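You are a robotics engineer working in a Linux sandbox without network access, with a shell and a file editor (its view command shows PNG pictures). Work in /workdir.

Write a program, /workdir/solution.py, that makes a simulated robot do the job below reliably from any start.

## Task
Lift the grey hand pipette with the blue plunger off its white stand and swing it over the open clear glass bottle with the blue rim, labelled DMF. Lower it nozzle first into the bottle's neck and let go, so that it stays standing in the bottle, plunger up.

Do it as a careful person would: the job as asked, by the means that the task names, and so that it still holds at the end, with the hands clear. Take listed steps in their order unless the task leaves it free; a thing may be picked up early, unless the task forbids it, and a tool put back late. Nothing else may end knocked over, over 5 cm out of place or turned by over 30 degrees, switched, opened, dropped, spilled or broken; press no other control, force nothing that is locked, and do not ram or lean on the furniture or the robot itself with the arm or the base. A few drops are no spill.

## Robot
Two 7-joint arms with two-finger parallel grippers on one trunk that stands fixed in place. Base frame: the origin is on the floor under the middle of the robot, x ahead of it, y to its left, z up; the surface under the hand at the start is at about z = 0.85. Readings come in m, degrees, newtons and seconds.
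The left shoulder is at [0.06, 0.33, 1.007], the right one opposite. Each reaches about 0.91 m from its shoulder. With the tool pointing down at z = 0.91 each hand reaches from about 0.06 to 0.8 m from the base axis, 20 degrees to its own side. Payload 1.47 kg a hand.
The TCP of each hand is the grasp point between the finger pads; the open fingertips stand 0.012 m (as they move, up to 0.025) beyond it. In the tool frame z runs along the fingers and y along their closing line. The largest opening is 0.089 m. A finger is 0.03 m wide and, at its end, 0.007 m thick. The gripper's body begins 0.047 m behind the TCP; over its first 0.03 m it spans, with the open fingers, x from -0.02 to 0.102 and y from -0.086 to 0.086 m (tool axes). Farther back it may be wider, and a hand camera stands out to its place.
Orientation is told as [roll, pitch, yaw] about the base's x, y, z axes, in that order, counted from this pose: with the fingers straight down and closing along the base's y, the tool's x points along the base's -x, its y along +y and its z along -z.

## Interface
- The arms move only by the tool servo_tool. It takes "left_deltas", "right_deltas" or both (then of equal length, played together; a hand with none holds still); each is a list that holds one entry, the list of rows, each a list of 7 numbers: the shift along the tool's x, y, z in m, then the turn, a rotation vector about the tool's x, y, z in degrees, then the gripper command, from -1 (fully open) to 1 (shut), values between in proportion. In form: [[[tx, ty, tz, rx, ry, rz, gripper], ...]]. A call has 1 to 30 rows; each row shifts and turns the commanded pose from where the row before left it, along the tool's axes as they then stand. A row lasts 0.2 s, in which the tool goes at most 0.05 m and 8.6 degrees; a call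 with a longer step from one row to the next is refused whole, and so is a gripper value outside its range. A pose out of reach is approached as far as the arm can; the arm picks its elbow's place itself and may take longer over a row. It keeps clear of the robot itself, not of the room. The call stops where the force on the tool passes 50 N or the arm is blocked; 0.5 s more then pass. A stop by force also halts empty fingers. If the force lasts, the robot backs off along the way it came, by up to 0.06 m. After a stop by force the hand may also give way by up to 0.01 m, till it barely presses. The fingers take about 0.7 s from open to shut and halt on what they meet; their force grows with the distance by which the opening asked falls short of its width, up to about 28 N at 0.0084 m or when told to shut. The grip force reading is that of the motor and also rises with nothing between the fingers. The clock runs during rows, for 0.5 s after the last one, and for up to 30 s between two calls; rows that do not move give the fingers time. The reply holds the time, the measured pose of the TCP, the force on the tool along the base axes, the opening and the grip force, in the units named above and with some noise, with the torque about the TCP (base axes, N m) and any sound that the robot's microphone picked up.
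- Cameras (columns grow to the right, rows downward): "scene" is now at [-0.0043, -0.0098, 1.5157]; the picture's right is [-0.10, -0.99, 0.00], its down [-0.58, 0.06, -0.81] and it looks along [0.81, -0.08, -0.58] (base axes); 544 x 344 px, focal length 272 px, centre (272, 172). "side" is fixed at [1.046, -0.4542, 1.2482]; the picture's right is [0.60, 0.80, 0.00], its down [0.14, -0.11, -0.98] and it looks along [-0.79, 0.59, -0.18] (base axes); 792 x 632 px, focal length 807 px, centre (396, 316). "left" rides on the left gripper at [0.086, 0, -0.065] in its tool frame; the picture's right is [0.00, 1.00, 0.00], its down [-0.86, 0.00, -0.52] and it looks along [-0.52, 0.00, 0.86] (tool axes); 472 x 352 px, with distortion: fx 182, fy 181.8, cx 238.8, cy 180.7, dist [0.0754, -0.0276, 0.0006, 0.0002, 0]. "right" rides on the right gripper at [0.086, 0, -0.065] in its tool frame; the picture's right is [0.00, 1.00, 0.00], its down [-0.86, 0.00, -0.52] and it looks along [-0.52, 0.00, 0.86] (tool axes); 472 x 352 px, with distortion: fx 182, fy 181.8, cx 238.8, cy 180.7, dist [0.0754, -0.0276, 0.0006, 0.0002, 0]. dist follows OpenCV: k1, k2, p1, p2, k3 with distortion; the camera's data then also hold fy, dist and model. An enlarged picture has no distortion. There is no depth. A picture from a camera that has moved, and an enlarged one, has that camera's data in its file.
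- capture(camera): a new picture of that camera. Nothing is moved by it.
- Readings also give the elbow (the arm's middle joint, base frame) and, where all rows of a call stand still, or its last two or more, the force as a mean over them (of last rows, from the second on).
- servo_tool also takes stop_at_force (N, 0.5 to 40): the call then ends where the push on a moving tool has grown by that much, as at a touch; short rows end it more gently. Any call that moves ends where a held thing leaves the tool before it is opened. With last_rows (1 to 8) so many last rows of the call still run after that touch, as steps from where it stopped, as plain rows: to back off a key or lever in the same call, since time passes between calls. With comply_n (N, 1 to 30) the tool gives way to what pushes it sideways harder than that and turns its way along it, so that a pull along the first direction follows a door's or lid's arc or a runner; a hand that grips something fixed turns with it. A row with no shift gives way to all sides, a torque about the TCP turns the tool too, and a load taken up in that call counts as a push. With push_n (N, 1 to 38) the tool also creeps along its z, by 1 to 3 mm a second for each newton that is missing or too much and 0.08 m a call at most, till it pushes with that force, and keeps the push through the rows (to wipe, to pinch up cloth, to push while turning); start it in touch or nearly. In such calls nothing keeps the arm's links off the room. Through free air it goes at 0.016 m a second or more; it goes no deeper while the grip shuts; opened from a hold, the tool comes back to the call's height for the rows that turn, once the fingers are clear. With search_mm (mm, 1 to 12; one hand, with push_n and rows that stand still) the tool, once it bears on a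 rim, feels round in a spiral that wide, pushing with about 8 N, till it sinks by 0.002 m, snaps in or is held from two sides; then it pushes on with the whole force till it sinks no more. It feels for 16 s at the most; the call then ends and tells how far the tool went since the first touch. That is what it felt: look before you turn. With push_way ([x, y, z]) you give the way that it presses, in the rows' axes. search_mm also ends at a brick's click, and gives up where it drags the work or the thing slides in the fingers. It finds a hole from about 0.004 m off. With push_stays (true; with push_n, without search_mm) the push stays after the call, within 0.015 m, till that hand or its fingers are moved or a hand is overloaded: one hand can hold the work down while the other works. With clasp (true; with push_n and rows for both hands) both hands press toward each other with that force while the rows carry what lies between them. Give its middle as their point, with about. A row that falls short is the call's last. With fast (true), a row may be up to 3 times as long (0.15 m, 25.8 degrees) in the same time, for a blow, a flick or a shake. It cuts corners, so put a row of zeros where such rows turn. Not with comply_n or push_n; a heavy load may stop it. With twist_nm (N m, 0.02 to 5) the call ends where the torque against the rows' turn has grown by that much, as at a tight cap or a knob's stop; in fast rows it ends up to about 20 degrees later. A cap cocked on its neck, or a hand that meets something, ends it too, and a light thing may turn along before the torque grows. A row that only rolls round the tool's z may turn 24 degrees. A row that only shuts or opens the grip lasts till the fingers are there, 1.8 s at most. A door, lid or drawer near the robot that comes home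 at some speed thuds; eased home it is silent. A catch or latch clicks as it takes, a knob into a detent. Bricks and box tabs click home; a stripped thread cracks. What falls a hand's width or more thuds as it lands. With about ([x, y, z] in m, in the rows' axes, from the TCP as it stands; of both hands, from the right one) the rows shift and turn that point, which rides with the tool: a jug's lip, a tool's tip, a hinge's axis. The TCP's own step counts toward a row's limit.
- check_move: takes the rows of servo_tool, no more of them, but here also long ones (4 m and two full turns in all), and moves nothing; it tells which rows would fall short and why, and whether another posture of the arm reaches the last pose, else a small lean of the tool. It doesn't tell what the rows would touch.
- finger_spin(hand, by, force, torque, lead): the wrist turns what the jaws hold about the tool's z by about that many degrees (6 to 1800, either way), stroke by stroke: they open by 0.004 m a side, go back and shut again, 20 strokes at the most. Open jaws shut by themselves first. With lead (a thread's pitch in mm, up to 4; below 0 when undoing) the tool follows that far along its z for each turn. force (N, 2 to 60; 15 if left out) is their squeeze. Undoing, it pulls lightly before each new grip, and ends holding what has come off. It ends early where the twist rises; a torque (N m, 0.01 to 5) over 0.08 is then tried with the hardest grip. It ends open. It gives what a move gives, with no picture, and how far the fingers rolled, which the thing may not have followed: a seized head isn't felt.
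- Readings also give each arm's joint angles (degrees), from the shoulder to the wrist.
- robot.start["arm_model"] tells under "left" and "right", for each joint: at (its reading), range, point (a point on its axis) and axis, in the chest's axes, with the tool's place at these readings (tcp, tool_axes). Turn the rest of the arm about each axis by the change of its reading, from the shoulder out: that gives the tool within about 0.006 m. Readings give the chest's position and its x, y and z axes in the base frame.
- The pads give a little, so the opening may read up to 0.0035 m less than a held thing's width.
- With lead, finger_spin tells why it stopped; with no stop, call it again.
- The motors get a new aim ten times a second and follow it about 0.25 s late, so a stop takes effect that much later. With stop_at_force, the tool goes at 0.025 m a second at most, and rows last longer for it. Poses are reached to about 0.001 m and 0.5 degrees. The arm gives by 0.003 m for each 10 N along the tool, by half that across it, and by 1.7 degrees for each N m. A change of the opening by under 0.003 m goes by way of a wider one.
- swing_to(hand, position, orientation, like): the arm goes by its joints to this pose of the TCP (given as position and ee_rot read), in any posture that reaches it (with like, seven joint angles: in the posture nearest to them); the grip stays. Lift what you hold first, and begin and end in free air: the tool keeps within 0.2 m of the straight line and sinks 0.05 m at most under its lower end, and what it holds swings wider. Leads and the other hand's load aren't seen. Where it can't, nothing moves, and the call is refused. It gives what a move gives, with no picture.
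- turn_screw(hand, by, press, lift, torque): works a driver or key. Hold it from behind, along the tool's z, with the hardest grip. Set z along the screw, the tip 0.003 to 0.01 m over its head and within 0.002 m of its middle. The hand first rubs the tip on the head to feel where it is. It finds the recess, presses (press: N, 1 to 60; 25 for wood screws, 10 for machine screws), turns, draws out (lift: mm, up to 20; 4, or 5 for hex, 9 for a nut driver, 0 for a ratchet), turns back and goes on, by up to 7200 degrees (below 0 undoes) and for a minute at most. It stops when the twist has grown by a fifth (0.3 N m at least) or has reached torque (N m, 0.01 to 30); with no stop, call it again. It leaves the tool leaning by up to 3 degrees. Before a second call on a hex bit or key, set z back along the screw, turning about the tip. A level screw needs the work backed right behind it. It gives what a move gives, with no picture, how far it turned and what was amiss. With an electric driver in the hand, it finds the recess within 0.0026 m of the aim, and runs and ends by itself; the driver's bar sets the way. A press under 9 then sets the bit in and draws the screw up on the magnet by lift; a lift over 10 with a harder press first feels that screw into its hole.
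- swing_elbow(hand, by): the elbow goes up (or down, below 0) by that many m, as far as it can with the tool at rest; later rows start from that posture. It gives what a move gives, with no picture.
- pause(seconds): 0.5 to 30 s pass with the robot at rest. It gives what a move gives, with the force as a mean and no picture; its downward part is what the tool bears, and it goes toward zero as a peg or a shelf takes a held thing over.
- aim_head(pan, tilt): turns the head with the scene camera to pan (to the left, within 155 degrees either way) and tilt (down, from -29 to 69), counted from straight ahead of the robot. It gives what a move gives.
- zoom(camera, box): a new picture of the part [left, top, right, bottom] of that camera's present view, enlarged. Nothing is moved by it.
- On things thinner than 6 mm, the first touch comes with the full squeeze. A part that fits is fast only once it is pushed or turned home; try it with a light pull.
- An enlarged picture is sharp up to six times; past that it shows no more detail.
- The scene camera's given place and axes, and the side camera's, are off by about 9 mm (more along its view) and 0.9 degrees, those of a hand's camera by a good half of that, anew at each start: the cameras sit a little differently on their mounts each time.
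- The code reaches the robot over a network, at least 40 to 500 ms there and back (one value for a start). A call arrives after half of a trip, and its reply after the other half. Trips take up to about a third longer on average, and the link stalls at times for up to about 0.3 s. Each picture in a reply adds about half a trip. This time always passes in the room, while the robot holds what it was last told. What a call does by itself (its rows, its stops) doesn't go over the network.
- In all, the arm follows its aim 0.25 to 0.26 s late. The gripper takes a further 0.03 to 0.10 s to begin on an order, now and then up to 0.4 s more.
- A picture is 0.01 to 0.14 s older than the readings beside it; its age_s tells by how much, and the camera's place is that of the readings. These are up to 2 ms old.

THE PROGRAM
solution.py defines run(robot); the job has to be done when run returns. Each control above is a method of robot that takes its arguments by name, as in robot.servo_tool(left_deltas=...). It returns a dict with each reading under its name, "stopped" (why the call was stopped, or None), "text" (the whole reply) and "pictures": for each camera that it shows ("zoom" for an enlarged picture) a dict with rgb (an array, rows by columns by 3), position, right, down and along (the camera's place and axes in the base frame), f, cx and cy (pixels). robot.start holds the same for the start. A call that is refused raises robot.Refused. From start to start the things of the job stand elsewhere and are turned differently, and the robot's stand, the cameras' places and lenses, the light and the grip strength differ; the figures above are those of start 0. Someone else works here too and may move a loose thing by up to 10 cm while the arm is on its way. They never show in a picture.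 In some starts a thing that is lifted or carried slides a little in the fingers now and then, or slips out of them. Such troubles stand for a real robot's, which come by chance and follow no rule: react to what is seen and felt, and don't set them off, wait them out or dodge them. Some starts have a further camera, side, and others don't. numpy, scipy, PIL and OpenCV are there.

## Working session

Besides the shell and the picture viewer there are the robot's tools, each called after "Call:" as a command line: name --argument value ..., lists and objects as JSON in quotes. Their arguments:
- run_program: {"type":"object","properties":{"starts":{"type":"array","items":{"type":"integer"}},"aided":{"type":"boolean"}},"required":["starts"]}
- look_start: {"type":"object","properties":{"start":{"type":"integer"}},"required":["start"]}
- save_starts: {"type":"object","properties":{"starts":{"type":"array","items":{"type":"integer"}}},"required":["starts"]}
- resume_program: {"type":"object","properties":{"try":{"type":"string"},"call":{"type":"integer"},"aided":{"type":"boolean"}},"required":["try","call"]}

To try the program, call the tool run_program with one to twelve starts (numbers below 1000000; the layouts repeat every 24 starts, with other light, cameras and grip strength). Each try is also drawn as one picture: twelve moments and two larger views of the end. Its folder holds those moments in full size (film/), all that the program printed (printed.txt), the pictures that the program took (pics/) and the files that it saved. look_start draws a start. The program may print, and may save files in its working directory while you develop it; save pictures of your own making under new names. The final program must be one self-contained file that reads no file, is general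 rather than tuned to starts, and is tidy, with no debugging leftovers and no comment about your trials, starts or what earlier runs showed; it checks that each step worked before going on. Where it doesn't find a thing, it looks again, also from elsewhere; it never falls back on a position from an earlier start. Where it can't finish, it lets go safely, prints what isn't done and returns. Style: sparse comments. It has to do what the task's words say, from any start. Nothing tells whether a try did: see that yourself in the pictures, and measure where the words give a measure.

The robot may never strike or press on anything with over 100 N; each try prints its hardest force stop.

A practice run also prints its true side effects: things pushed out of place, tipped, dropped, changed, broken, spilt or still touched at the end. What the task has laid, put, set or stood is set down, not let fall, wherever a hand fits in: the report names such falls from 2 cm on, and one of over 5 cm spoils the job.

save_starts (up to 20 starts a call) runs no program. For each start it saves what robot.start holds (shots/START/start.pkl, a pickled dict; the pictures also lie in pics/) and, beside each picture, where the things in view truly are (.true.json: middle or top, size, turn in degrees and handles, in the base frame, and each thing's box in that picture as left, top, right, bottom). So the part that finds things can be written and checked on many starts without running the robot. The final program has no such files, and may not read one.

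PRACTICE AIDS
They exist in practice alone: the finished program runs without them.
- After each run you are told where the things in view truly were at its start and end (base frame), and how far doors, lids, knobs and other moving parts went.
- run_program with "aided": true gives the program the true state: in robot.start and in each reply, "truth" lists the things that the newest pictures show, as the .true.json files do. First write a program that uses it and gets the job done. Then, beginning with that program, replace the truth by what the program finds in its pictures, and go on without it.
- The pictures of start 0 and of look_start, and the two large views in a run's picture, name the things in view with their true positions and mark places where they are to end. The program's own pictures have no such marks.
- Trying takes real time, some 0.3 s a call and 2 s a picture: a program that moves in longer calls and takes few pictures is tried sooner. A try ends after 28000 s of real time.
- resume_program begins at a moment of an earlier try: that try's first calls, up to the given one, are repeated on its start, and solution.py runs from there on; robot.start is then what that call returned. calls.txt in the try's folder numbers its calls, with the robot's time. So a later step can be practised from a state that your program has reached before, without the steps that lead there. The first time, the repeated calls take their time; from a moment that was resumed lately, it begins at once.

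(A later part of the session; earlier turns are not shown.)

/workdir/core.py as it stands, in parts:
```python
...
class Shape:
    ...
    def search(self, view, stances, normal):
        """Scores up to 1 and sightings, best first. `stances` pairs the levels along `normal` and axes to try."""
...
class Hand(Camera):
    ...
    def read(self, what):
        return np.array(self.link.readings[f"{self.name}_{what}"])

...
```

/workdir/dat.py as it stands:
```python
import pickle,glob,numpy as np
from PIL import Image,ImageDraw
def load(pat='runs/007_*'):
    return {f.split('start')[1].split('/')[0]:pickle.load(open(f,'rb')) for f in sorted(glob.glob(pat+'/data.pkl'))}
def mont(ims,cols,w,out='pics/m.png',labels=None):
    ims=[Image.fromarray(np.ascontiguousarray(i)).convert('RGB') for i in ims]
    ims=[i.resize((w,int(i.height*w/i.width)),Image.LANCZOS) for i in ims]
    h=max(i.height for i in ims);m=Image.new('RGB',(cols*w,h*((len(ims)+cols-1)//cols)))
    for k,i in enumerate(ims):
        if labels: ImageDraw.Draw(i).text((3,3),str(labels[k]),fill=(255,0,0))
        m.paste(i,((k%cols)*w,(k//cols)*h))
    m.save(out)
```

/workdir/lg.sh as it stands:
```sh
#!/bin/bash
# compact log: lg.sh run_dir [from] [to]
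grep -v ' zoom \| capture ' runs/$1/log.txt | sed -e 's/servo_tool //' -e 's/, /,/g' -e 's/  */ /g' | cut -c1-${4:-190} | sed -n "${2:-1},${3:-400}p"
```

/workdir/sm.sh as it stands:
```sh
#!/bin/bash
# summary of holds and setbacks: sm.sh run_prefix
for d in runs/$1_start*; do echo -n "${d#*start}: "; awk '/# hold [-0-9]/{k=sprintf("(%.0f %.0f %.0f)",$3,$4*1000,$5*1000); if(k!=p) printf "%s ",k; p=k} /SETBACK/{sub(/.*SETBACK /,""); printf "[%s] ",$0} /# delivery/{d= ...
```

Call:
run_program --starts '[2028,2029,2030,2031,2032,2033,2034,2035,2036,2037,2038,2039]'

```text
start 2028: the program ran to its end; ended at 81 s after 57 calls; force stops 0; side effects: none; picture: runs/031_start2028/film.png
truly, at the start (base frame, m): hand pipette middle [0.5, -0.17, 0.985], turned -90.0 degrees; glass bottle middle [0.843, 0.054, 0.921], turned -108.0 degrees; pipette plunger middle [0.5, -0.17, 1.096], slid to -0.0 (shut 0.0, open 0.014); pipette stand middle [0.5, -0.17, 0.959], turned -90.0 degrees
truly, at the end (base frame, m): hand pipette middle [0.842, 0.056, 0.946], turned -81.0 degrees; glass bottle middle [0.843, 0.054, 0.921], turned -108.0 degrees; pipette plunger middle [0.836, 0.063, 1.056], slid to -0.0 (shut 0.0, open 0.014); glass vial middle [0.732, 0.137, 0.943], turned -79.0 degrees; glass vial middle [0.711, 0.137, 0.943], turned -82.0 degrees; glass vial middle [0.732, 0.153, 0.943], turned -66.0 degrees; shaker dial middle [0.949, 0.123, 0.976], turned to 0.0 degrees (shut 0.0, open 140.0); glass vial middle [0.67, 0.089, 0.943], turned -77.0 degrees; glass vial middle [0.711, 0.153, 0.943], turned -69.0 degrees; glass vial middle [0.67, 0.105, 0.943], turned -64.0 degrees; glass vial middle [0.691, 0.137, 0.943], turned -85.0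 degrees; glass vial middle [0.732, 0.17, 0.943], turned -103.0 degrees; glass vial middle [0.67, 0.121, 0.943], turned -101.0 degrees; glass vial middle [0.691, 0.153, 0.943], turned -72.0 degrees; glass vial middle [0.711, 0.17, 0.943], turned -106.0 degrees; glass vial middle [0.67, 0.137, 0.943], turned -88.0 degrees
truly, parts that move: pipette plunger slides from 0 (shut) to 14 (open) mm: -0 at the start, -0 to -0 on the way, -0 at the end; tip drawer slides from 0 (shut) to 380 (open) mm: 0 at the start, 0 to 0 on the way, 0 at the end; shaker dial turns from 0 (shut) to 140 (open) degrees: 0 at the start, 0 to 0 on the way, 0 at the end
Done: the pipette stands in the bottle.

start 2029: the program ran to its end; ended at 74 s after 69 calls; force stops 0; side effects: none; picture: runs/031_start2029/film.png
truly, at the start (base frame, m): hand pipette middle [0.55, -0.12, 0.985], turned -90.0 degrees; glass bottle middle [0.677, -0.113, 0.921], turned 145.0 degrees; pipette plunger middle [0.55, -0.12, 1.096], slid to -0.0 (shut 0.0, open 0.014)
truly, at the end (base frame, m): hand pipette middle [0.674, -0.113, 0.946], turned -174.0 degrees; glass bottle middle [0.677, -0.113, 0.921], turned 145.0 degrees; pipette plunger middle [0.687, -0.127, 1.054], slid to -0.0 (shut 0.0, open 0.014); pipette stand middle [0.55, -0.12, 0.959], turned -90.0 degrees; sample pot cap middle [0.669, 0.054, 0.901], turned -90.0 degrees; sample pot middle [0.669, 0.054, 0.877], turned -90.0 degrees; vial rack middle [0.751, 0.215, 0.93], turned -90.0 degrees; used pipette tip middle [0.617, 0.143, 0.853], turned -160.0 degrees; bottle cap middle [0.875, -0.012, 0.862], turned -90.0 degrees
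truly, parts that move: pipette plunger slides from 0 (shut) to 14 (open) mm: -0 at the start, -0 to -0 on the way, -0 at the end; tip drawer slides from 0 (shut) to 380 (open) mm: 0 at the start, 0 to 0 on the way, 0 at the end; shaker dial turns from 0 (shut) to 140 (open) degrees: 0 at the start, 0 to 0 on the way, 0 at the end
Done: the pipette stands in the bottle.

start 2030: the program ran to its end; ended at 80 s after 56 calls; force stops 0; side effects: none; picture: runs/031_start2030/film.png
truly, at the start (base frame, m): hand pipette middle [0.5, -0.07, 0.985], turned -90.0 degrees; glass bottle middle [0.733, 0.035, 0.921], turned 77.0 degrees; pipette plunger middle [0.5, -0.07, 1.096], slid to -0.0 (shut 0.0, open 0.014); pipette stand middle [0.5, -0.07, 0.959], turned -90.0 degrees; sample pot cap middle [0.619, 0.104, 0.901], turned -90.0 degrees; used pipette tip middle [0.567, 0.193, 0.853], turned -160.0 degrees; glass vial middle [0.67, 0.189, 0.943], turned -77.0 degrees; glass vial middle [0.67, 0.205, 0.943], turned -64.0 degrees; sample pot middle [0.619, 0.104, 0.877], turned -90.0 degrees; glass vial middle [0.67, 0.221, 0.943], turned -101.0 degrees; glass vial middle [0.67, 0.237, 0.943], turned -88.0 degrees; glass vial middle [0.67, 0.253, 0.943], turned -75.0 degrees; glass vial middle [0.67, 0.27, 0.943], turned -62.0 degrees; glass vial middle [0.691, 0.237, 0.943], turned -85.0 degrees; glass vial middle [0.67, 0.286, 0.943], turned -99.0 degrees; glass vial middle [0.691, 0.253, 0.943], turned -72.0 degrees
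truly, at the end (base frame, m): hand pipette middle [0.73, 0.036, 0.946], turned -79.0 degrees; glass bottle middle [0.733, 0.035, 0.921], turned 77.0 degrees; pipette plunger middle [0.721, 0.037, 1.056], slid to -0.0 (shut 0.0, open 0.014); glass vial middle [0.67, 0.189, 0.943], turned -77.0 degrees; glass vial middle [0.67, 0.205, 0.943], turned -64.0 degrees; sample pot cap middle [0.619, 0.104, 0.901], turned -90.0 degrees; glass vial middle [0.67, 0.221, 0.943], turned -101.0 degrees; glass vial middle [0.67, 0.237, 0.943], turned -88.0 degrees; glass vial middle [0.691, 0.237, 0.943], turned -85.0 degrees; glass vial middle [0.711, 0.237, 0.943], turned -82.0 degrees; glass vial middle [0.732, 0.237, 0.943], turned -79.0 degrees; glass vial middle [0.67, 0.253, 0.943], turned -75.0 degrees; glass vial middle [0.691, 0.253, 0.943], turned -72.0 degrees; glass vial middle [0.711, 0.253, 0.943], turned -69.0 degrees; pipette stand middle [0.5, -0.07, 0.959], turned -90.0 degrees; glass vial middle [0.732, 0.253, 0.943], turned -66.0 degrees
truly, parts that move: pipette plunger slides from 0 (shut) to 14 (open) mm: -0 at the start, -0 to -0 on the way, -0 at the end; tip drawer slides from 0 (shut) to 380 (open) mm: 0 at the start, 0 to 0 on the way, 0 at the end
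Done: the pipette stands in the bottle.

start 2031: the program ran to its end; ended at 66 s after 56 calls; force stops 0; side effects: none; picture: runs/031_start2031/film.png
truly, at the start (base frame, m): hand pipette middle [0.5, -0.17, 0.985], turned -90.0 degrees; glass bottle middle [0.722, -0.049, 0.921], turned 130.0 degrees; pipette plunger middle [0.5, -0.17, 1.096], slid to -0.0 (shut 0.0, open 0.014); pipette stand middle [0.5, -0.17, 0.959], turned -90.0 degrees
truly, at the end (base frame, m): hand pipette middle [0.719, -0.05, 0.945], turned -104.0 degrees; glass bottle middle [0.722, -0.049, 0.921], turned 130.0 degrees; pipette plunger middle [0.741, -0.048, 1.053], slid to -0.0 (shut 0.0, open 0.014); glass vial middle [0.67, 0.089, 0.943], turned -77.0 degrees; glass vial middle [0.67, 0.105, 0.943], turned -64.0 degrees; sample pot cap middle [0.619, 0.004, 0.901], turned -90.0 degrees; glass vial middle [0.67, 0.121, 0.943], turned -101.0 degrees; glass vial middle [0.67, 0.137, 0.943], turned -88.0 degrees; glass vial middle [0.691, 0.137, 0.943], turned -85.0 degrees; glass vial middle [0.711, 0.137, 0.943], turned -82.0 degrees; glass vial middle [0.732, 0.137, 0.943], turned -79.0 degrees; glass vial middle [0.691, 0.153, 0.943], turned -72.0 degrees; glass vial middle [0.711, 0.153, 0.943], turned -69.0 degrees; glass vial middle [0.732, 0.153, 0.943], turned -66.0 degrees; glass vial middle [0.67, 0.17, 0.943], turned -62.0 degrees; glass vial middle [0.691, 0.17, 0.943], turned -109.0 degrees
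truly, parts that move: pipette plunger slides from 0 (shut) to 14 (open) mm: -0 at the start, -0 to -0 on the way, -0 at the end; tip drawer slides from 0 (shut) to 380 (open) mm: 0 at the start, 0 to 0 on the way, 0 at the end
Done: the pipette stands in the bottle.

start 2032: the program ran to its end; ended at 79 s after 58 calls; force stops 0; side effects: none; picture: runs/031_start2032/film.png
truly, at the start (base frame, m): hand pipette middle [0.5, -0.17, 0.985], turned -90.0 degrees; glass bottle middle [0.739, -0.173, 0.921], turned 69.0 degrees; pipette plunger middle [0.5, -0.17, 1.096], slid to -0.0 (shut 0.0, open 0.014); glass vial middle [0.67, 0.089, 0.943], turned -77.0 degrees; glass vial middle [0.67, 0.105, 0.943], turned -64.0 degrees; sample pot cap middle [0.619, 0.004, 0.901], turned -90.0 degrees; glass vial middle [0.67, 0.121, 0.943], turned -101.0 degrees; glass vial middle [0.67, 0.137, 0.943], turned -88.0 degrees; glass vial middle [0.67, 0.153, 0.943], turned -75.0 degrees; glass vial middle [0.691, 0.137, 0.943], turned -85.0 degrees; glass vial middle [0.67, 0.17, 0.943], turned -62.0 degrees; glass vial middle [0.691, 0.153, 0.943], turned -72.0 degrees; glass vial middle [0.711, 0.137, 0.943], turned -82.0 degrees; glass vial middle [0.67, 0.186, 0.943], turned -99.0 degrees; sample pot middle [0.619, 0.004, 0.877], turned -90.0 degrees; glass vial middle [0.691, 0.17, 0.943], turned -109.0 degrees
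truly, at the end (base frame, m): hand pipette middle [0.736, -0.174, 0.945], turned -111.0 degrees; glass bottle middle [0.739, -0.173, 0.921], turned 69.0 degrees; pipette plunger middle [0.757, -0.178, 1.054], slid to -0.0 (shut 0.0, open 0.014); pipette stand middle [0.5, -0.17, 0.959], turned -90.0 degrees; sample pot cap middle [0.619, 0.004, 0.901], turned -90.0 degrees; glass vial middle [0.67, 0.089, 0.943], turned -77.0 degrees; glass vial middle [0.67, 0.105, 0.943], turned -64.0 degrees; glass vial middle [0.67, 0.121, 0.943], turned -101.0 degrees; sample pot middle [0.619, 0.004, 0.877], turned -90.0 degrees; glass vial middle [0.691, 0.137, 0.943], turned -85.0 degrees; glass vial middle [0.67, 0.137, 0.943], turned -88.0 degrees; glass vial middle [0.711, 0.137, 0.943], turned -82.0 degrees; glass vial middle [0.732, 0.137, 0.943], turned -79.0 degrees; bottle cap middle [0.825, -0.062, 0.862], turned -90.0 degrees; glass vial middle [0.691, 0.153, 0.943], turned -72.0 degrees; glass vial middle [0.67, 0.153, 0.943], turned -75.0 degrees
truly, parts that move: pipette plunger slides from 0 (shut) to 14 (open) mm: -0 at the start, -0 to -0 on the way, -0 at the end; tip drawer slides from 0 (shut) to 380 (open) mm: 0 at the start, 0 to 0 on the way, 0 at the end
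Done: the pipette stands in the bottle.

start 2033: the program ran to its end; ended at 62 s after 54 calls; force stops 0; side effects: none; picture: runs/031_start2033/film.png
truly, at the start (base frame, m): hand pipette middle [0.5, -0.12, 0.985], turned -90.0 degrees; glass bottle middle [0.677, -0.138, 0.921], turned 161.0 degrees; pipette plunger middle [0.5, -0.12, 1.096], slid to -0.0 (shut 0.0, open 0.014); pipette stand middle [0.5, -0.12, 0.959], turned -90.0 degrees; sample pot cap middle [0.619, 0.054, 0.901], turned -90.0 degrees; sample pot middle [0.619, 0.054, 0.877], turned -90.0 degrees; used pipette tip middle [0.567, 0.143, 0.853], turned -160.0 degrees; vial rack middle [0.701, 0.215, 0.93], turned -90.0 degrees
truly, at the end (base frame, m): hand pipette middle [0.68, -0.14, 0.945], turned -100.0 degrees; glass bottle middle [0.677, -0.138, 0.921], turned 161.0 degrees; pipette plunger middle [0.67, -0.121, 1.054], slid to -0.0 (shut 0.0, open 0.014); pipette stand middle [0.5, -0.12, 0.959], turned -90.0 degrees; sample pot cap middle [0.619, 0.054, 0.901], turned -90.0 degrees; sample pot middle [0.619, 0.054, 0.877], turned -90.0 degrees; tube cap middle [0.65, -0.416, 0.964], turned 175.0 degrees; bottle cap middle [0.825, -0.012, 0.862], turned -90.0 degrees; vial rack middle [0.701, 0.215, 0.93], turned -90.0 degrees; used pipette tip middle [0.567, 0.143, 0.853], turned -160.0 degrees
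truly, parts that move: pipette plunger slides from 0 (shut) to 14 (open) mm: -0 at the start, -0 to -0 on the way, -0 at the end; tip drawer slides from 0 (shut) to 380 (open) mm: 0 at the start, 0 to 0 on the way, 0 at the end
Done: the pipette stands in the bottle.

start 2034: the program ran to its end; ended at 71 s after 58 calls; force stops 0; side effects: none; picture: runs/031_start2034/film.png
truly, at the start (base frame, m): hand pipette middle [0.5, -0.12, 0.985], turned -90.0 degrees; glass bottle middle [0.639, -0.05, 0.921], turned -41.0 degrees; pipette plunger middle [0.5, -0.12, 1.096], slid to -0.0 (shut 0.0, open 0.014); pipette stand middle [0.5, -0.12, 0.959], turned -90.0 degrees
truly, at the end (base frame, m): hand pipette middle [0.639, -0.051, 0.946], turned -122.0 degrees; glass bottle middle [0.639, -0.05, 0.921], turned -41.0 degrees; pipette plunger middle [0.654, -0.053, 1.055], slid to -0.0 (shut 0.0, open 0.014); pipette stand middle [0.5, -0.12, 0.959], turned -90.0 degrees; sample pot cap middle [0.619, 0.054, 0.901], turned -90.0 degrees; sample pot middle [0.619, 0.054, 0.877], turned -90.0 degrees; vial rack middle [0.701, 0.215, 0.93], turned -90.0 degrees; used pipette tip middle [0.567, 0.143, 0.853], turned -160.0 degrees
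truly, parts that move: pipette plunger slides from 0 (shut) to 14 (open) mm: -0 at the start, -0 to -0 on the way, -0 at the end; tip drawer slides from 0 (shut) to 380 (open) mm: 0 at the start, 0 to 0 on the way, 0 at the end; shaker dial turns from 0 (shut) to 140 (open) degrees: 0 at the start, 0 to 0 on the way, 0 at the end
Done: the pipette stands in the bottle.

start 2035: the program ran to its end; ended at 67 s after 54 calls; force stops 0; side effects: none; picture: runs/031_start2035/film.png
truly, at the start (base frame, m): hand pipette middle [0.55, -0.12, 0.985], turned -90.0 degrees; glass bottle middle [0.687, -0.044, 0.921], turned 121.0 degrees; pipette plunger middle [0.55, -0.12, 1.096], slid to -0.0 (shut 0.0, open 0.014); pipette stand middle [0.55, -0.12, 0.959], turned -90.0 degrees
truly, at the end (base frame, m): hand pipette middle [0.687, -0.046, 0.946], turned -99.0 degrees; glass bottle middle [0.687, -0.044, 0.921], turned 121.0 degrees; pipette plunger middle [0.702, -0.038, 1.055], slid to -0.0 (shut 0.0, open 0.014); pipette stand middle [0.55, -0.12, 0.959], turned -90.0 degrees; sample pot cap middle [0.669, 0.054, 0.901], turned -90.0 degrees; sample pot middle [0.669, 0.054, 0.877], turned -90.0 degrees; vial rack middle [0.751, 0.215, 0.93], turned -90.0 degrees; used pipette tip middle [0.617, 0.143, 0.853], turned -160.0 degrees
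truly, parts that move: pipette plunger slides from 0 (shut) to 14 (open) mm: -0 at the start, -0 to -0 on the way, -0 at the end; tip drawer slides from 0 (shut) to 380 (open) mm: 0 at the start, 0 to 0 on the way, 0 at the end; shaker dial turns from 0 (shut) to 140 (open) degrees: 0 at the start, 0 to 0 on the way, 0 at the end
Done: the pipette stands in the bottle.

start 2036: the program ran to its end; ended at 67 s after 56 calls; force stops 0; side effects: none; picture: runs/031_start2036/film.png
truly, at the start (base frame, m): hand pipette middle [0.5, -0.12, 0.985], turned -90.0 degrees; glass bottle middle [0.672, -0.028, 0.921], turned -170.0 degrees; pipette plunger middle [0.5, -0.12, 1.096], slid to -0.0 (shut 0.0, open 0.014); pipette stand middle [0.5, -0.12, 0.959], turned -90.0 degrees
truly, at the end (base frame, m): hand pipette middle [0.67, -0.029, 0.946], turned -116.0 degrees; glass bottle middle [0.672, -0.028, 0.921], turned -170.0 degrees; pipette plunger middle [0.66, -0.031, 1.056], slid to -0.0 (shut 0.0, open 0.014); glass vial middle [0.67, 0.139, 0.943], turned -77.0 degrees; sample pot cap middle [0.619, 0.054, 0.901], turned -90.0 degrees; glass vial middle [0.67, 0.155, 0.943], turned -64.0 degrees; pipette stand middle [0.498, -0.12, 0.959], turned -90.0 degrees; glass vial middle [0.67, 0.171, 0.943], turned -101.0 degrees; glass vial middle [0.67, 0.187, 0.943], turned -88.0 degrees; glass vial middle [0.691, 0.187, 0.943], turned -85.0 degrees; sample pot middle [0.619, 0.054, 0.877], turned -90.0 degrees; glass vial middle [0.711, 0.187, 0.943], turned -82.0 degrees; glass vial middle [0.67, 0.203, 0.943], turned -75.0 degrees; glass vial middle [0.691, 0.203, 0.943], turned -72.0 degrees; glass vial middle [0.732, 0.187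, 0.943], turned -79.0 degrees; glass vial middle [0.711, 0.203, 0.943], turned -69.0 degrees
truly, parts that move: pipette plunger slides from 0 (shut) to 14 (open) mm: -0 at the start, -0 to -0 on the way, -0 at the end; tip drawer slides from 0 (shut) to 380 (open) mm: 0 at the start, 0 to 0 on the way, 0 at the end
Done: the pipette stands in the bottle.

start 2037: the program ran to its end; ended at 72 s after 56 calls; force stops 0; side effects: none; picture: runs/031_start2037/film.png
truly, at the start (base frame, m): hand pipette middle [0.5, -0.17, 0.985], turned -90.0 degrees; glass bottle middle [0.665, -0.077, 0.921], turned 18.0 degrees; pipette plunger middle [0.5, -0.17, 1.096], slid to -0.0 (shut 0.0, open 0.014); pipette stand middle [0.5, -0.17, 0.959], turned -90.0 degrees
truly, at the end (base frame, m): hand pipette middle [0.664, -0.077, 0.946], turned -90.0 degrees; glass bottle middle [0.665, -0.077, 0.921], turned 18.0 degrees; pipette plunger middle [0.651, -0.078, 1.056], slid to -0.0 (shut 0.0, open 0.014); glass vial middle [0.67, 0.089, 0.943], turned -77.0 degrees; sample pot cap middle [0.619, 0.004, 0.901], turned -90.0 degrees; glass vial middle [0.67, 0.105, 0.943], turned -64.0 degrees; pipette stand middle [0.5, -0.171, 0.959], turned -90.0 degrees; glass vial middle [0.67, 0.121, 0.943], turned -101.0 degrees; glass vial middle [0.67, 0.137, 0.943], turned -88.0 degrees; glass vial middle [0.691, 0.137, 0.943], turned -85.0 degrees; sample pot middle [0.619, 0.004, 0.877], turned -90.0 degrees; glass vial middle [0.67, 0.153, 0.943], turned -75.0 degrees; glass vial middle [0.711, 0.137, 0.943], turned -82.0 degrees; glass vial middle [0.691, 0.153, 0.943], turned -72.0 degrees; glass vial middle [0.732, 0.137, 0.943],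 turned -79.0 degrees; glass vial middle [0.67, 0.17, 0.943], turned -62.0 degrees
truly, parts that move: pipette plunger slides from 0 (shut) to 14 (open) mm: -0 at the start, -0 to -0 on the way, -0 at the end; tip drawer slides from 0 (shut) to 380 (open) mm: 0 at the start, 0 to 0 on the way, 0 at the end
Done: the pipette stands in the bottle.

start 2038: the program ran to its end; ended at 68 s after 56 calls; force stops 0; side effects: none; picture: runs/031_start2038/film.png
truly, at the start (base frame, m): hand pipette middle [0.5, -0.12, 0.985], turned -90.0 degrees; glass bottle middle [0.731, 0.046, 0.921], turned -168.0 degrees; pipette plunger middle [0.5, -0.12, 1.096], slid to -0.0 (shut 0.0, open 0.014); pipette stand middle [0.5, -0.12, 0.959], turned -90.0 degrees; glass vial middle [0.67, 0.155, 0.943], turned -64.0 degrees; glass vial middle [0.67, 0.171, 0.943], turned -101.0 degrees; glass vial middle [0.67, 0.139, 0.943], turned -77.0 degrees; glass vial middle [0.67, 0.187, 0.943], turned -88.0 degrees; sample pot cap middle [0.619, 0.054, 0.901], turned -90.0 degrees; used pipette tip middle [0.567, 0.143, 0.853], turned -160.0 degrees; sample pot middle [0.619, 0.054, 0.877], turned -90.0 degrees
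truly, at the end (base frame, m): hand pipette middle [0.728, 0.044, 0.945], turned -68.0 degrees; glass bottle middle [0.731, 0.046, 0.921], turned -168.0 degrees; pipette plunger middle [0.747, 0.055, 1.053], slid to -0.0 (shut 0.0, open 0.014); glass vial middle [0.67, 0.139, 0.943], turned -77.0 degrees; glass vial middle [0.67, 0.155, 0.943], turned -64.0 degrees; glass vial middle [0.67, 0.171, 0.943], turned -101.0 degrees; glass vial middle [0.67, 0.187, 0.943], turned -88.0 degrees; sample pot cap middle [0.619, 0.054, 0.901], turned -90.0 degrees; vial rack middle [0.701, 0.215, 0.93], turned -90.0 degrees; sample pot middle [0.619, 0.054, 0.877], turned -90.0 degrees; pipette stand middle [0.5, -0.12, 0.959], turned -90.0 degrees; shaker dial middle [0.949, 0.173, 0.976], turned to 0.0 degrees (shut 0.0, open 140.0); used pipette tip middle [0.567, 0.143, 0.853], turned -160.0 degrees; bottle cap middle [0.825, -0.012, 0.862], turned -90.0 degrees; culture dish middle [0.985, 0.251, 1.003], turned -90.0 degrees
truly, parts that move: pipette plunger slides from 0 (shut) to 14 (open) mm: -0 at the start, -0 to -0 on the way, -0 at the end; tip drawer slides from 0 (shut) to 380 (open) mm: 0 at the start, 0 to 0 on the way, 0 at the end; shaker dial turns from 0 (shut) to 140 (open) degrees: 0 at the start, 0 to 0 on the way, 0 at the end
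Done: the pipette stands in the bottle.

start 2039: the program ran to its end; ended at 86 s after 57 calls; force stops 0; side effects: none; picture: runs/031_start2039/film.png
truly, at the start (base frame, m): hand pipette middle [0.5, -0.12, 0.985], turned -90.0 degrees; glass bottle middle [0.804, 0.227, 0.921], turned -19.0 degrees; pipette plunger middle [0.5, -0.12, 1.096], slid to -0.0 (shut 0.0, open 0.014); pipette stand middle [0.5, -0.12, 0.959], turned -90.0 degrees
truly, at the end (base frame, m): hand pipette middle [0.803, 0.227, 0.946], turned -78.0 degrees; glass bottle middle [0.804, 0.227, 0.921], turned -19.0 degrees; pipette plunger middle [0.82, 0.222, 1.055], slid to -0.0 (shut 0.0, open 0.014); glass vial middle [0.732, 0.22, 0.943], turned -103.0 degrees; glass vial middle [0.732, 0.203, 0.943], turned -66.0 degrees; glass vial middle [0.732, 0.236, 0.943], turned -90.0 degrees; glass vial middle [0.711, 0.22, 0.943], turned -106.0 degrees; glass vial middle [0.732, 0.187, 0.943], turned -79.0 degrees; glass vial middle [0.711, 0.204, 0.943], turned -69.0 degrees; glass vial middle [0.711, 0.236, 0.943], turned -93.0 degrees; glass vial middle [0.711, 0.187, 0.943], turned -82.0 degrees; glass vial middle [0.732, 0.252, 0.943], turned -77.0 degrees; glass vial middle [0.711, 0.252, 0.943], turned -80.0 degrees; glass vial middle [0.691, 0.219, 0.943], turned -108.0 degrees; glass vial middle [0.691, 0.203, 0.943], turned -72.0 degrees; glass vial middle [0.691, 0.236, 0.943], turned -96.0 degrees
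truly, parts that move: pipette plunger slides from 0 (shut) to 14 (open) mm: -0 at the start, -0 to -0 on the way, -0 at the end; tip drawer slides from 0 (shut) to 380 (open) mm: 0 at the start, 0 to 0 on the way, 0 at the end
Done: the pipette stands in the bottle.
```

```bash
cd /workdir && ./sm.sh 031; ./lg.sh 031_start2036 1 100 150 | grep -v '# find\|# watch' | sed -n 8,30p; ./lg.sh 031_start2029 1 100 150 | grep -v '# find' | tail -42
```

```text
2028: (0 31 0) (0 31 -0) (1 31 -1) (1 31 -0)  | 0.0 0.0 0.0 | aim 3.0 1.5
2029: (0 32 0) (0 32 -0) (1 26 -1) (1 25 -1) (0 23 -1)  | -80.0 0.0 0.12 | aim 2.6 2.5
2030: (0 31 -0) (0 31 -1) (0 31 -0)  | 0.0 0.0 0.0 | aim 1.1 1.0
2031: (1 31 1) (1 30 1) (1 31 1)  | 0.0 0.0 0.0 | aim 1.1 1.3
2032: (0 31 0) (0 31 1) (0 31 0)  | -30.0 0.0 0.0 | aim 0.3 0.8
2033: (-0 32 -0) (-1 32 -1) (-0 32 -0) (-0 29 -1)  | -50.0 0.0 0.0 | aim 0.8 1.1
2034: (-0 31 -0) (0 30 -1) (0 31 -1) (0 27 -2)  | -20.0 0.0 0.0 | aim 0.7 0.8
2035: (-0 31 1) (0 31 0) (0 31 -0) (0 31 0)  | -20.0 0.0 0.0 | aim 1.2 0.9
2036: (1 30 -1) (0 30 -1) (1 31 -1) (1 30 -1)  | -10.0 0.0 0.0 | aim 1.8 0.7
2037: (1 32 0) (1 31 0) (1 30 -0) (1 30 -1)  | -10.0 0.0 0.0 | aim 1.3 0.4
2038: (1 30 0) (1 30 1) (1 30 0)  | 0.0 0.0 0.0 | aim 0.4 1.2
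2039: (-0 31 0) (0 31 1) (1 32 1) (0 32 1)  | 10.0 0.0 0.0 | aim 1.2 1.8
17 t=23.9 l [0.3856,-0.1195,1.2093] [0.7,70.1,-179.2] q[10,-8,61,106,-67,66,96] F[0.7,-0.4,-0.7] w0.0452 0.1 
 # calibrate 1.0 [-4.9175 -0.5051 7.8711]
 # facing 0.0 0.912
 # stay 0.061 0.0
24 t=27.8 l [0.3855,-0.1207,1.0747] [-1.5,81.8,178.4] q[15,11,67,122,-97,84,125] F[0.7,0.6,-0.3] w0.0452 0.1 
26 t=29.7 l [0.4289,-0.1196,1.0341] [-144.1,89.7,36.0] q[22,23,57,123,-113,94,132] F[0.3,1.0,0.0] w0.0452 0.0 
28 t=32.3 l [0.4959,-0.1186,1.0348] [-143.6,89.8,36.5] q[19,26,52,118,-120,88,131] F[-0.2,0.0,0.2] w0.0452 0.2 
29 t=33.6 l [0.4957,-0.1201,1.0348] [49.4,89.5,-130.5] q[19,26,53,117,-119,88,131] F[0.2,-0.7,0.6] w0.0452 0.1 
31 t=35.3 l [0.4957,-0.12,1.0348] [48.5,89.6,-131.4] q[19,26,53,117,-119,88,131] F[0.0,0.0,0.4] w0.021 23.1 
32 t=36.5 l [0.4949,-0.1203,1.039] [-127.7,89.8,52.4] q[19,26,53,117,-119,88,130] F[0.9,-0.2,-0.9] w0.021 22.9 
 # hold 0.513 0.03 -0.001 aside -0.065 0.16
34 t=38.9 l [0.4396,-0.1192,1.04] [112.4,89.7,-67.9] q[21,22,56,122,-113,91,132] F[0.1,-0.5,-1.0] w0.021 22.9 
35 t=40.4 l [0.4388,-0.1198,1.0586] [-178.8,83.3,1.1] q[24,22,54,122,-118,97,133] F[0.4,0.2,-0.5] w0.0206 23.4 
36 t=42.8 l [0.4392,-0.1193,1.2391] [-178.9,83.1,1.2] q[16,1,56,112,-104,76,115] F[-0.1,0.3,-0.6] w0.0206 22.7 
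 # hold 0.392 0.03 -0.001 aside -0.356 0.111
 # delivery 0.037 -10.0 0.0 0.0
38 t=46.0 l [0.6482,-0.0231,1.2394] [179.7,82.7,-10.2] q[1,8,38,102,-133,39,131] F[-0.3,-0.4,-0.2] w0.0206 23.2 
 # hold 0.699 0.031 -0.001 aside 0.044 0.073
 # delivery 0.037 -10.0 0.0 0.0
44 t=49.6 l [0.647,-0.0247,1.1526] [179.4,83.0,-10.5] q[-1,13,42,111,-141,50,139] F[0.0,0.3,-1.0] w0.0206 23.0 
 # hold 0.688 0.03 -0.001 aside -0.136 0.02
 # aim [ 0.8075 -1.6552 0.1472]
49 t=55.1 l [0.6706,-0.0274,1.0716] [3.1,89.3,173.2] q[0,22,41,109,-142,50,137] F[1.0,-0.3,-1.7] w0.0206 22.3 
 # watch scene 2.752 0.05
 # watch right 3.048 0.05
23 t=19.0 swing_to l [0.4263,0.1006,1.2524] [-0.2,60.0,164.7] q[37,-42,1,134,-34,36,42] F[0.2,0.9,-0.2] w0.0087 0.1 
24 t=21.4 l [0.4248,-0.1219,1.2101] [0.2,70.0,-179.7] q[14,-1,56,103,-72,67,96] F[0.4,-0.8,-0.3] w0.0087 0.1 
25 t=22.9 l [0.4248,-0.1219,1.2102] [0.2,70.0,-179.7] q[14,-1,56,103,-72,67,96] F[0.0,-0.1,0.0] w0.0888 0.1 
27 t=24.4 l [0.4247,-0.1219,1.2102] [0.2,70.0,-179.7] q[14,-1,56,103,-72,67,96] F[-0.2,0.4,0.1] w0.0446 0.1 
 # calibrate 1.0 [ 0.7296 3.096 -0.5987]
 # facing 0.0 0.904
 # stay 0.044 0.0
 # plans [(0.0457,64,0.0),(0.0374,40,-18.0)]
34 t=31.5 l [0.4388,-0.1208,1.0756] [1.2,81.8,-178.9] q[19,12,55,119,-101,78,124] F[-0.8,-0.7,-0.2] w0.0446 0.0 
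36 t=33.3 l [0.4782,-0.1201,1.034] [-150.2,89.6,29.9] q[24,23,48,119,-116,87,132] F[1.0,0.3,-0.2] w0.0446 0.1 
38 t=35.7 l [0.5459,-0.1201,1.0325] [-58.0,89.8,122.1] q[22,28,44,112,-122,81,130] F[-0.4,-0.3,-0.7] w0.0446 0.0 
40 t=37.2 l [0.5458,-0.12,1.0326] [-56.0,89.9,124.1] q[22,28,44,112,-122,81,130] F[-0.7,-0.1,-0.1] w0.0205 28.1 
41 t=38.4 l [0.5459,-0.1203,1.0382] [-56.4,89.8,123.7] q[22,28,44,111,-122,81,130] F[-0.7,0.0,-0.9] w0.0205 28.1 
 # hold 0.372 0.032 0.0 aside -0.559 -0.039
43 t=40.7 l [0.4894,-0.1196,1.0398] [63.3,89.8,-117.0] q[24,23,47,118,-117,85,132] F[0.5,0.2,-1.4] w0.0205 27.9 
44 t=42.1 l [0.4903,-0.1199,1.0572] [179.2,83.0,-0.7] q[26,24,45,118,-122,91,133] F[0.2,-0.3,-1.4] w0.0205 27.6 
45 t=44.3 l [0.4899,-0.1196,1.2411] [179.1,82.9,-0.8] q[20,6,47,107,-110,73,115] F[0.4,0.0,-0.3] w0.0205 28.1 
 # hold 0.335 0.032 -0.0 aside -0.396 -0.065
 # delivery 0.02 -80.0 25.0 0.12
47 t=48.2 l [0.5818,-0.1023,1.241] [-0.3,72.0,139.6] q[-17,8,55,104,-41,-1,34] F[0.2,-0.1,-1.0] w0.0205 28.1 
48 t=51.4 l [0.6756,-0.0869,1.2396] [179.4,82.9,-80.7] q[-17,92,116,78,-46,26,-46] F[-1.1,0.5,-0.5] w0.0205 28.0 
 # hold 0.558 0.026 -0.001 aside -0.324 -0.083
 # hold 0.583 0.025 -0.001 aside -0.093 -0.063
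 # delivery 0.032 -80.0 0.0 0.12
51 t=54.5 swing_elbow l [0.6757,-0.0867,1.2394] [179.6,83.0,-80.4] q[-24,63,92,80,30,22,-91] F[-0.2,-0.3,-0.7] w0.0205 27.9 
 # watch scene 0.078 0.003
 # watch right 0.017 0.003
56 t=56.9 l [0.6741,-0.0861,1.1555] [179.5,83.0,-80.6] q[-27,73,93,88,29,18,-100] F[-0.6,0.6,-0.5] w0.0205 27.4 
 # watch scene 0.008 0.003
 # watch right 0.066 0.003
 # hold 0.388 0.023 -0.001 aside -0.64 -0.03
 # aim [-2.4718 -0.92 0.0666]
62 t=62.1 l [0.6798,-0.1114,1.081] [-18.9,89.5,81.3] q[-23,73,86,86,26,17,-99] F[-0.2,0.1,-1.3] w0.0205 27.7 
 # hold 0.425 0.023 -0.001 aside -0.579 -0.024
 # aim [1.8869 1.564 0.0061]
64 t=66.2 l [0.68,-0.1123,1.013] [2.4,81.7,102.4] q[-21,71,78,87,24,17,-97] F[-0.3,0.6,-1.8] w0.0205 28.3 
65 t=67.4 l [0.68,-0.1124,1.0129] [2.4,81.7,102.4] q[-21,71,78,87,24,17,-97] F[0.6,0.0,-0.2] w0.0244 0.9 
66 t=68.7 l [0.68,-0.1124,1.0129] [2.4,81.7,102.4] q[-21,71,78,87,24,17,-97] F[0.2,0.1,0.2] w0.0516 0.0 
67 t=70.9 l [0.6668,-0.0492,1.0247] [-1.6,81.3,98.4] q[-33,68,81,97,27,20,-99] F[0.1,0.0,0.0] w0.0516 0.0 
69 t=73.5 l [0.6693,-0.0471,1.241] [1.5,81.8,101.6] q[-29,48,82,79,26,34,-75] F[0.5,0.0,0.2] w0.0516 0.0 
```

View /workdir/runs/031_start2039/film.png

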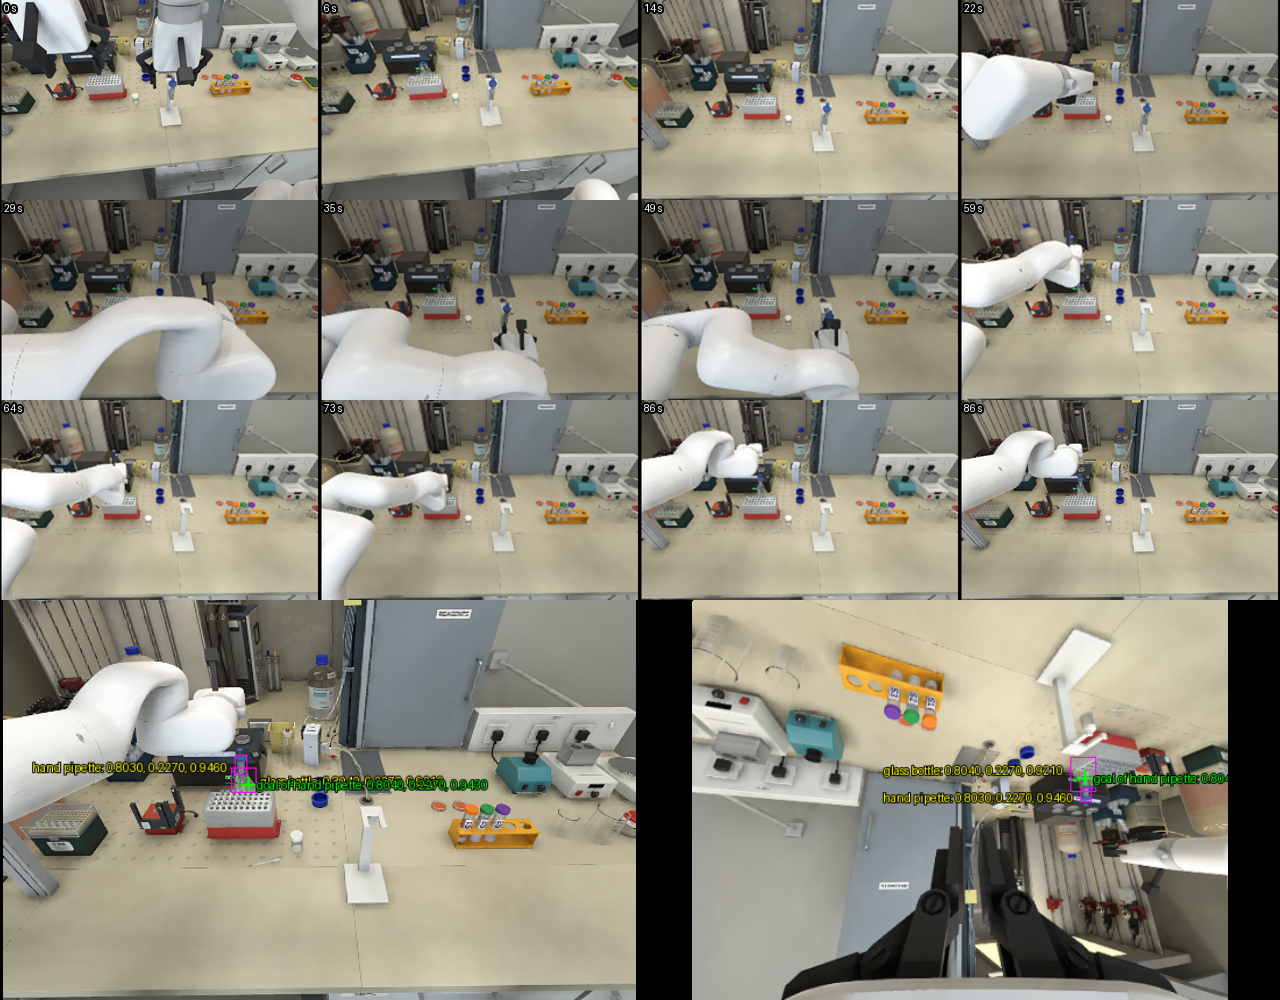

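```bash
cd /workdir && for d in runs/028_* runs/031_*; do python - $d <<'E'
import sys,re
d=sys.argv[1];L=open(d+'/log.txt').read().split('\n')
num=lambda s:[float(x) for x in re.findall(r'-?\d+\.?\d*(?:e-?\d+)?',s)]
k=[i for i,l in enumerate(L) if re.search(r'w0\.0(19|20|21)\d* [12]\d\.',l)]
if k:
    i=k[0];st=[l for l in L[:i] if '# find' in l and 'False' in l][-1]
    P=lambda l:num(l.split('[')[1].split(']')[0]);F=lambda l:l.split('F[')[1].split(']')[0]
    h=[j for j in range(i,len(L)) if '# hold' in L[j]][0];lf=[j for j in k if j<h][-1];out=[j for j in k if j>h][0]
    fd=[l for l in L[:h] if '# find' in l][-1]
    print(d[-4:],'stand %.4f grasp %.4f lifted %.4f out %.4f  lift %.1f  collar rise %.1f  dx %.1f dy %.1f'%(P(st)[2],P(L[i])[2],P(L[lf])[2],P(L[out])[2],(P(L[lf])[2]-P(L[i])[2])*1e3,(P(fd)[2]-P(st)[2])*1e3,(P(fd)[0]-P(st)[0])*1e3,(P(L[out])[1]-P(L[i])[1])*1e3),'F',F(L[lf]),'|',F(L[out]))
E
done; grep -l "'camera': 'side'" runs/*/log.txt | head
```

```text
2016 stand 1.0643 grasp 1.0324 lifted 1.0387 out 1.0387  lift 6.3  collar rise 6.3  dx -1.5 dy 0.5 F 0.0, 0.4, -0.3 | 0.5, -0.2, -0.9
2018 stand 1.0642 grasp 1.0326 lifted 1.0384 out 1.0393  lift 5.8  collar rise 5.9  dx -0.5 dy -0.1 F -0.6, -0.5, -0.8 | 0.1, -0.7, -1.1
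2019 stand 1.0646 grasp 1.0335 lifted 1.0382 out 1.0384  lift 4.7  collar rise 5.0  dx -1.4 dy 0.3 F -0.1, -0.1, -2.0 | 0.2, -0.4, -1.7
2021 stand 1.0644 grasp 1.0335 lifted 1.0387 out 1.0404  lift 5.2  collar rise 5.1  dx -0.1 dy -0.4 F -0.1, -0.1, 0.0 | 0.2, -0.5, 0.9
2022 stand 1.0639 grasp 1.0331 lifted 1.0378 out 1.0390  lift 4.7  collar rise 4.9  dx 2.2 dy 0.1 F -0.6, -0.9, -0.9 | 1.0, 0.0, -0.9
2023 stand 1.0645 grasp 1.0331 lifted 1.0397 out 1.0384  lift 6.6  collar rise 6.5  dx -0.2 dy 0.7 F -0.4, -0.4, -1.2 | -1.1, -0.1, -0.8
2024 stand 1.0648 grasp 1.0343 lifted 1.0390 out 1.0390  lift 4.7  collar rise 4.7  dx 0.2 dy -0.5 F -0.1, -0.6, -0.2 | 0.7, 0.2, -1.0
2025 stand 1.0641 grasp 1.0341 lifted 1.0381 out 1.0377  lift 4.0  collar rise 4.2  dx -1.4 dy -1.8 F 0.0, -0.1, -0.4 | -0.6, 0.6, -1.0
2026 stand 1.0642 grasp 1.0339 lifted 1.0385 out 1.0389  lift 4.6  collar rise 4.7  dx -0.1 dy -1.4 F 0.1, -0.4, -0.7 | -0.5, 0.0, 0.0
2027 stand 1.0645 grasp 1.0329 lifted 1.0384 out 1.0395  lift 5.5  collar rise 5.5  dx 0.4 dy 1.5 F -0.5, 0.6, -1.0 | 0.3, -0.4, -0.9
2028 stand 1.0648 grasp 1.0336 lifted 1.0398 out 1.0403  lift 6.2  collar rise 6.2  dx -1.1 dy 1.7 F 0.3, -0.7, -1.0 | 0.9, -0.3, -0.8
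2029 stand 1.0644 grasp 1.0326 lifted 1.0382 out 1.0398  lift 5.6  collar rise 5.7  dx 0.1 dy 0.4 F -0.7, 0.0, -0.9 | 0.5, 0.2, -1.4
2030 stand 1.0648 grasp 1.0341 lifted 1.0389 out 1.0392  lift 4.8  collar rise 5.2  dx 0.1 dy 0.3 F -0.5, -0.4, -1.5 | -0.3, 0.4, -1.4
2031 stand 1.0648 grasp 1.0345 lifted 1.0393 out 1.0389  lift 4.8  collar rise 5.0  dx 0.3 dy -0.5 F 0.3, 0.1, -1.2 | 0.6, -0.8, -1.5
2032 stand 1.0644 grasp 1.0339 lifted 1.0385 out 1.0391  lift 4.6  collar rise 5.0  dx 0.2 dy 1.2 F -0.5, 0.2, -0.8 | -0.8, 0.2, -0.9
2033 stand 1.0644 grasp 1.0327 lifted 1.0387 out 1.0384  lift 6.0  collar rise 6.2  dx -0.7 dy -0.6 F 0.9, -0.4, 0.1 | -0.6, -0.2, -0.5
2034 stand 1.0647 grasp 1.0335 lifted 1.0394 out 1.0401  lift 5.9  collar rise 6.2  dx -0.3 dy -1.0 F -0.1, -0.7, 0.0 | 1.1, 0.0, -1.4
2035 stand 1.0646 grasp 1.0337 lifted 1.0387 out 1.0385  lift 5.0  collar rise 4.7  dx 0.1 dy -1.7 F 0.5, 0.3, -0.2 | -0.8, -1.2, -1.7
2036 stand 1.0649 grasp 1.0348 lifted 1.0390 out 1.0400  lift 4.2  collar rise 4.5  dx -1.7 dy 0.8 F 0.9, -0.2, -0.9 | 0.1, -0.5, -1.0
2037 stand 1.0648 grasp 1.0339 lifted 1.0391 out 1.0398  lift 5.2  collar rise 5.9  dx -0.1 dy -1.2 F 0.7, 0.7, -1.1 | -0.5, 0.3, -0.3
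2038 stand 1.0643 grasp 1.0347 lifted 1.0387 out 1.0394  lift 4.0  collar rise 4.6  dx -1.2 dy 1.1 F -0.5, -0.4, -1.0 | 0.4, 0.5, -1.1
2039 stand 1.0647 grasp 1.0335 lifted 1.0385 out 1.0411  lift 5.0  collar rise 5.0  dx 1.0 dy -1.3 F -0.3, 0.0, -0.7 | -0.6, 0.9, -1.4
runs/018_start19/log.txtTraceback (most recent call last):
  File "<stdin>", line 8, in <module>
IndexError: list index out of range
```

```bash
cd /workdir && ls runs/018_start19/pics | tail -22 | tr '\n' ' '; python - <<'E'
from dat import mont
from PIL import Image
import numpy as np,glob
fs=sorted(glob.glob('runs/018_start19/pics/*.png'))
print(fs[-8:])
import json
sel=[f for f in fs if json.load(open(f[:-4]+'.json')).get('f',0)>400][-8:]
print(sel)
mont([np.array(Image.open(f).convert('RGB')) for f in sel[-2:]],2,700)
E
```

```text
005_scene.json 005_scene.png 006_zoom.json 006_zoom.png 007_zoom.json 007_zoom.png 008_zoom.json 008_zoom.png 009_zoom.json 009_zoom.png 010_zoom.json 010_zoom.png 011_zoom.json 011_zoom.png 012_zoom.json 012_zoom.png 013_zoom.json 013_zoom.png 017_zoom.json 017_zoom.png 019_zoom.json 019_zoom.png ['runs/018_start19/pics/008_zoom.png', 'runs/018_start19/pics/009_zoom.png', 'runs/018_start19/pics/010_zoom.png', 'runs/018_start19/pics/011_zoom.png', 'runs/018_start19/pics/012_zoom.png', 'runs/018_start19/pics/013_zoom.png', 'runs/018_start19/pics/017_zoom.png', 'runs/018_start19/pics/019_zoom.png']
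['runs/018_start19/pics/007_zoom.png', 'runs/018_start19/pics/008_zoom.png', 'runs/018_start19/pics/009_zoom.png', 'runs/018_start19/pics/010_zoom.png', 'runs/018_start19/pics/011_zoom.png', 'runs/018_start19/pics/012_zoom.png', 'runs/018_start19/pics/013_zoom.png', 'runs/018_start19/pics/019_zoom.png']
```

View /workdir/pics/m.png

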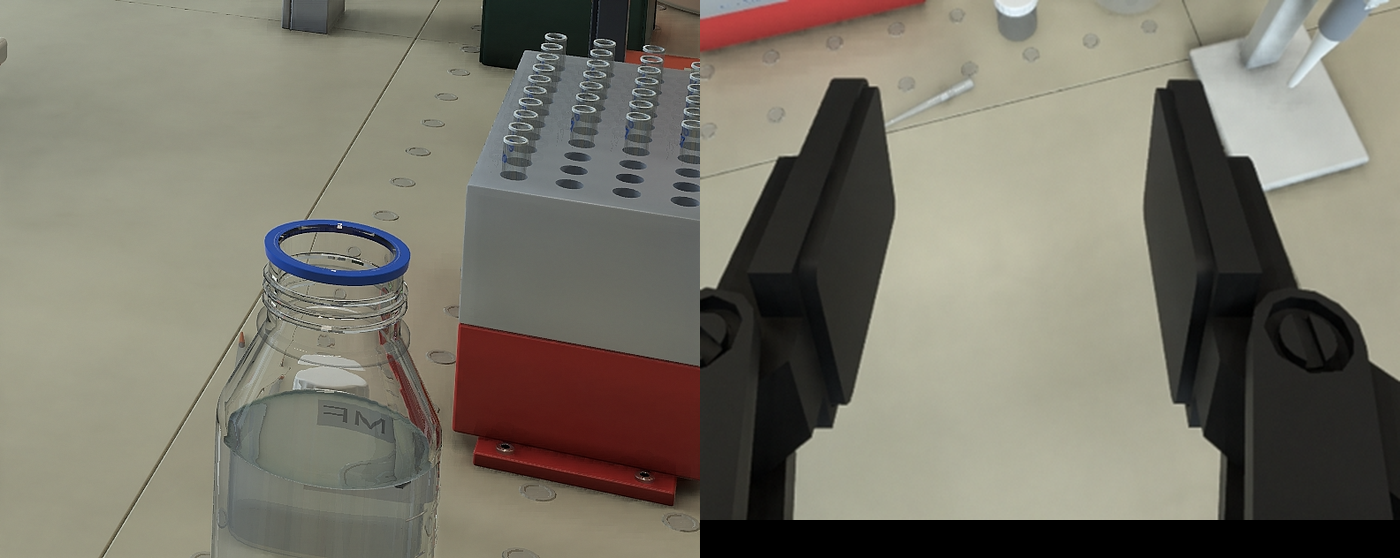

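```bash
cd /workdir && python - <<'E'
from dat import mont
from PIL import Image
import numpy as np,glob,json
fs=['runs/018_start19/pics/010_zoom.png','runs/018_start19/pics/011_zoom.png']
mont([np.array(Image.open(f).convert('RGB')) for f in fs],2,792)
for f in fs: print(json.load(open(f[:-4]+'.json')))
E
```

```text
{'position': [0.7971, -0.6658, 1.2517], 'right': [0.9049, 0.4257, 0.0], 'down': [0.0759, -0.1613, -0.984], 'along': [-0.4189, 0.8904, -0.1783], 'f': 3339.0, 'cx': 297.0, 'cy': -184.9, 'age_s': 0.041}
{'position': [0.7971, -0.6658, 1.2517], 'right': [0.9049, 0.4257, 0.0], 'down': [0.0759, -0.1613, -0.984], 'along': [-0.4189, 0.8904, -0.1783], 'f': 1576.6, 'cx': 350.2, 'cy': 41.1, 'age_s': 0.028}
```

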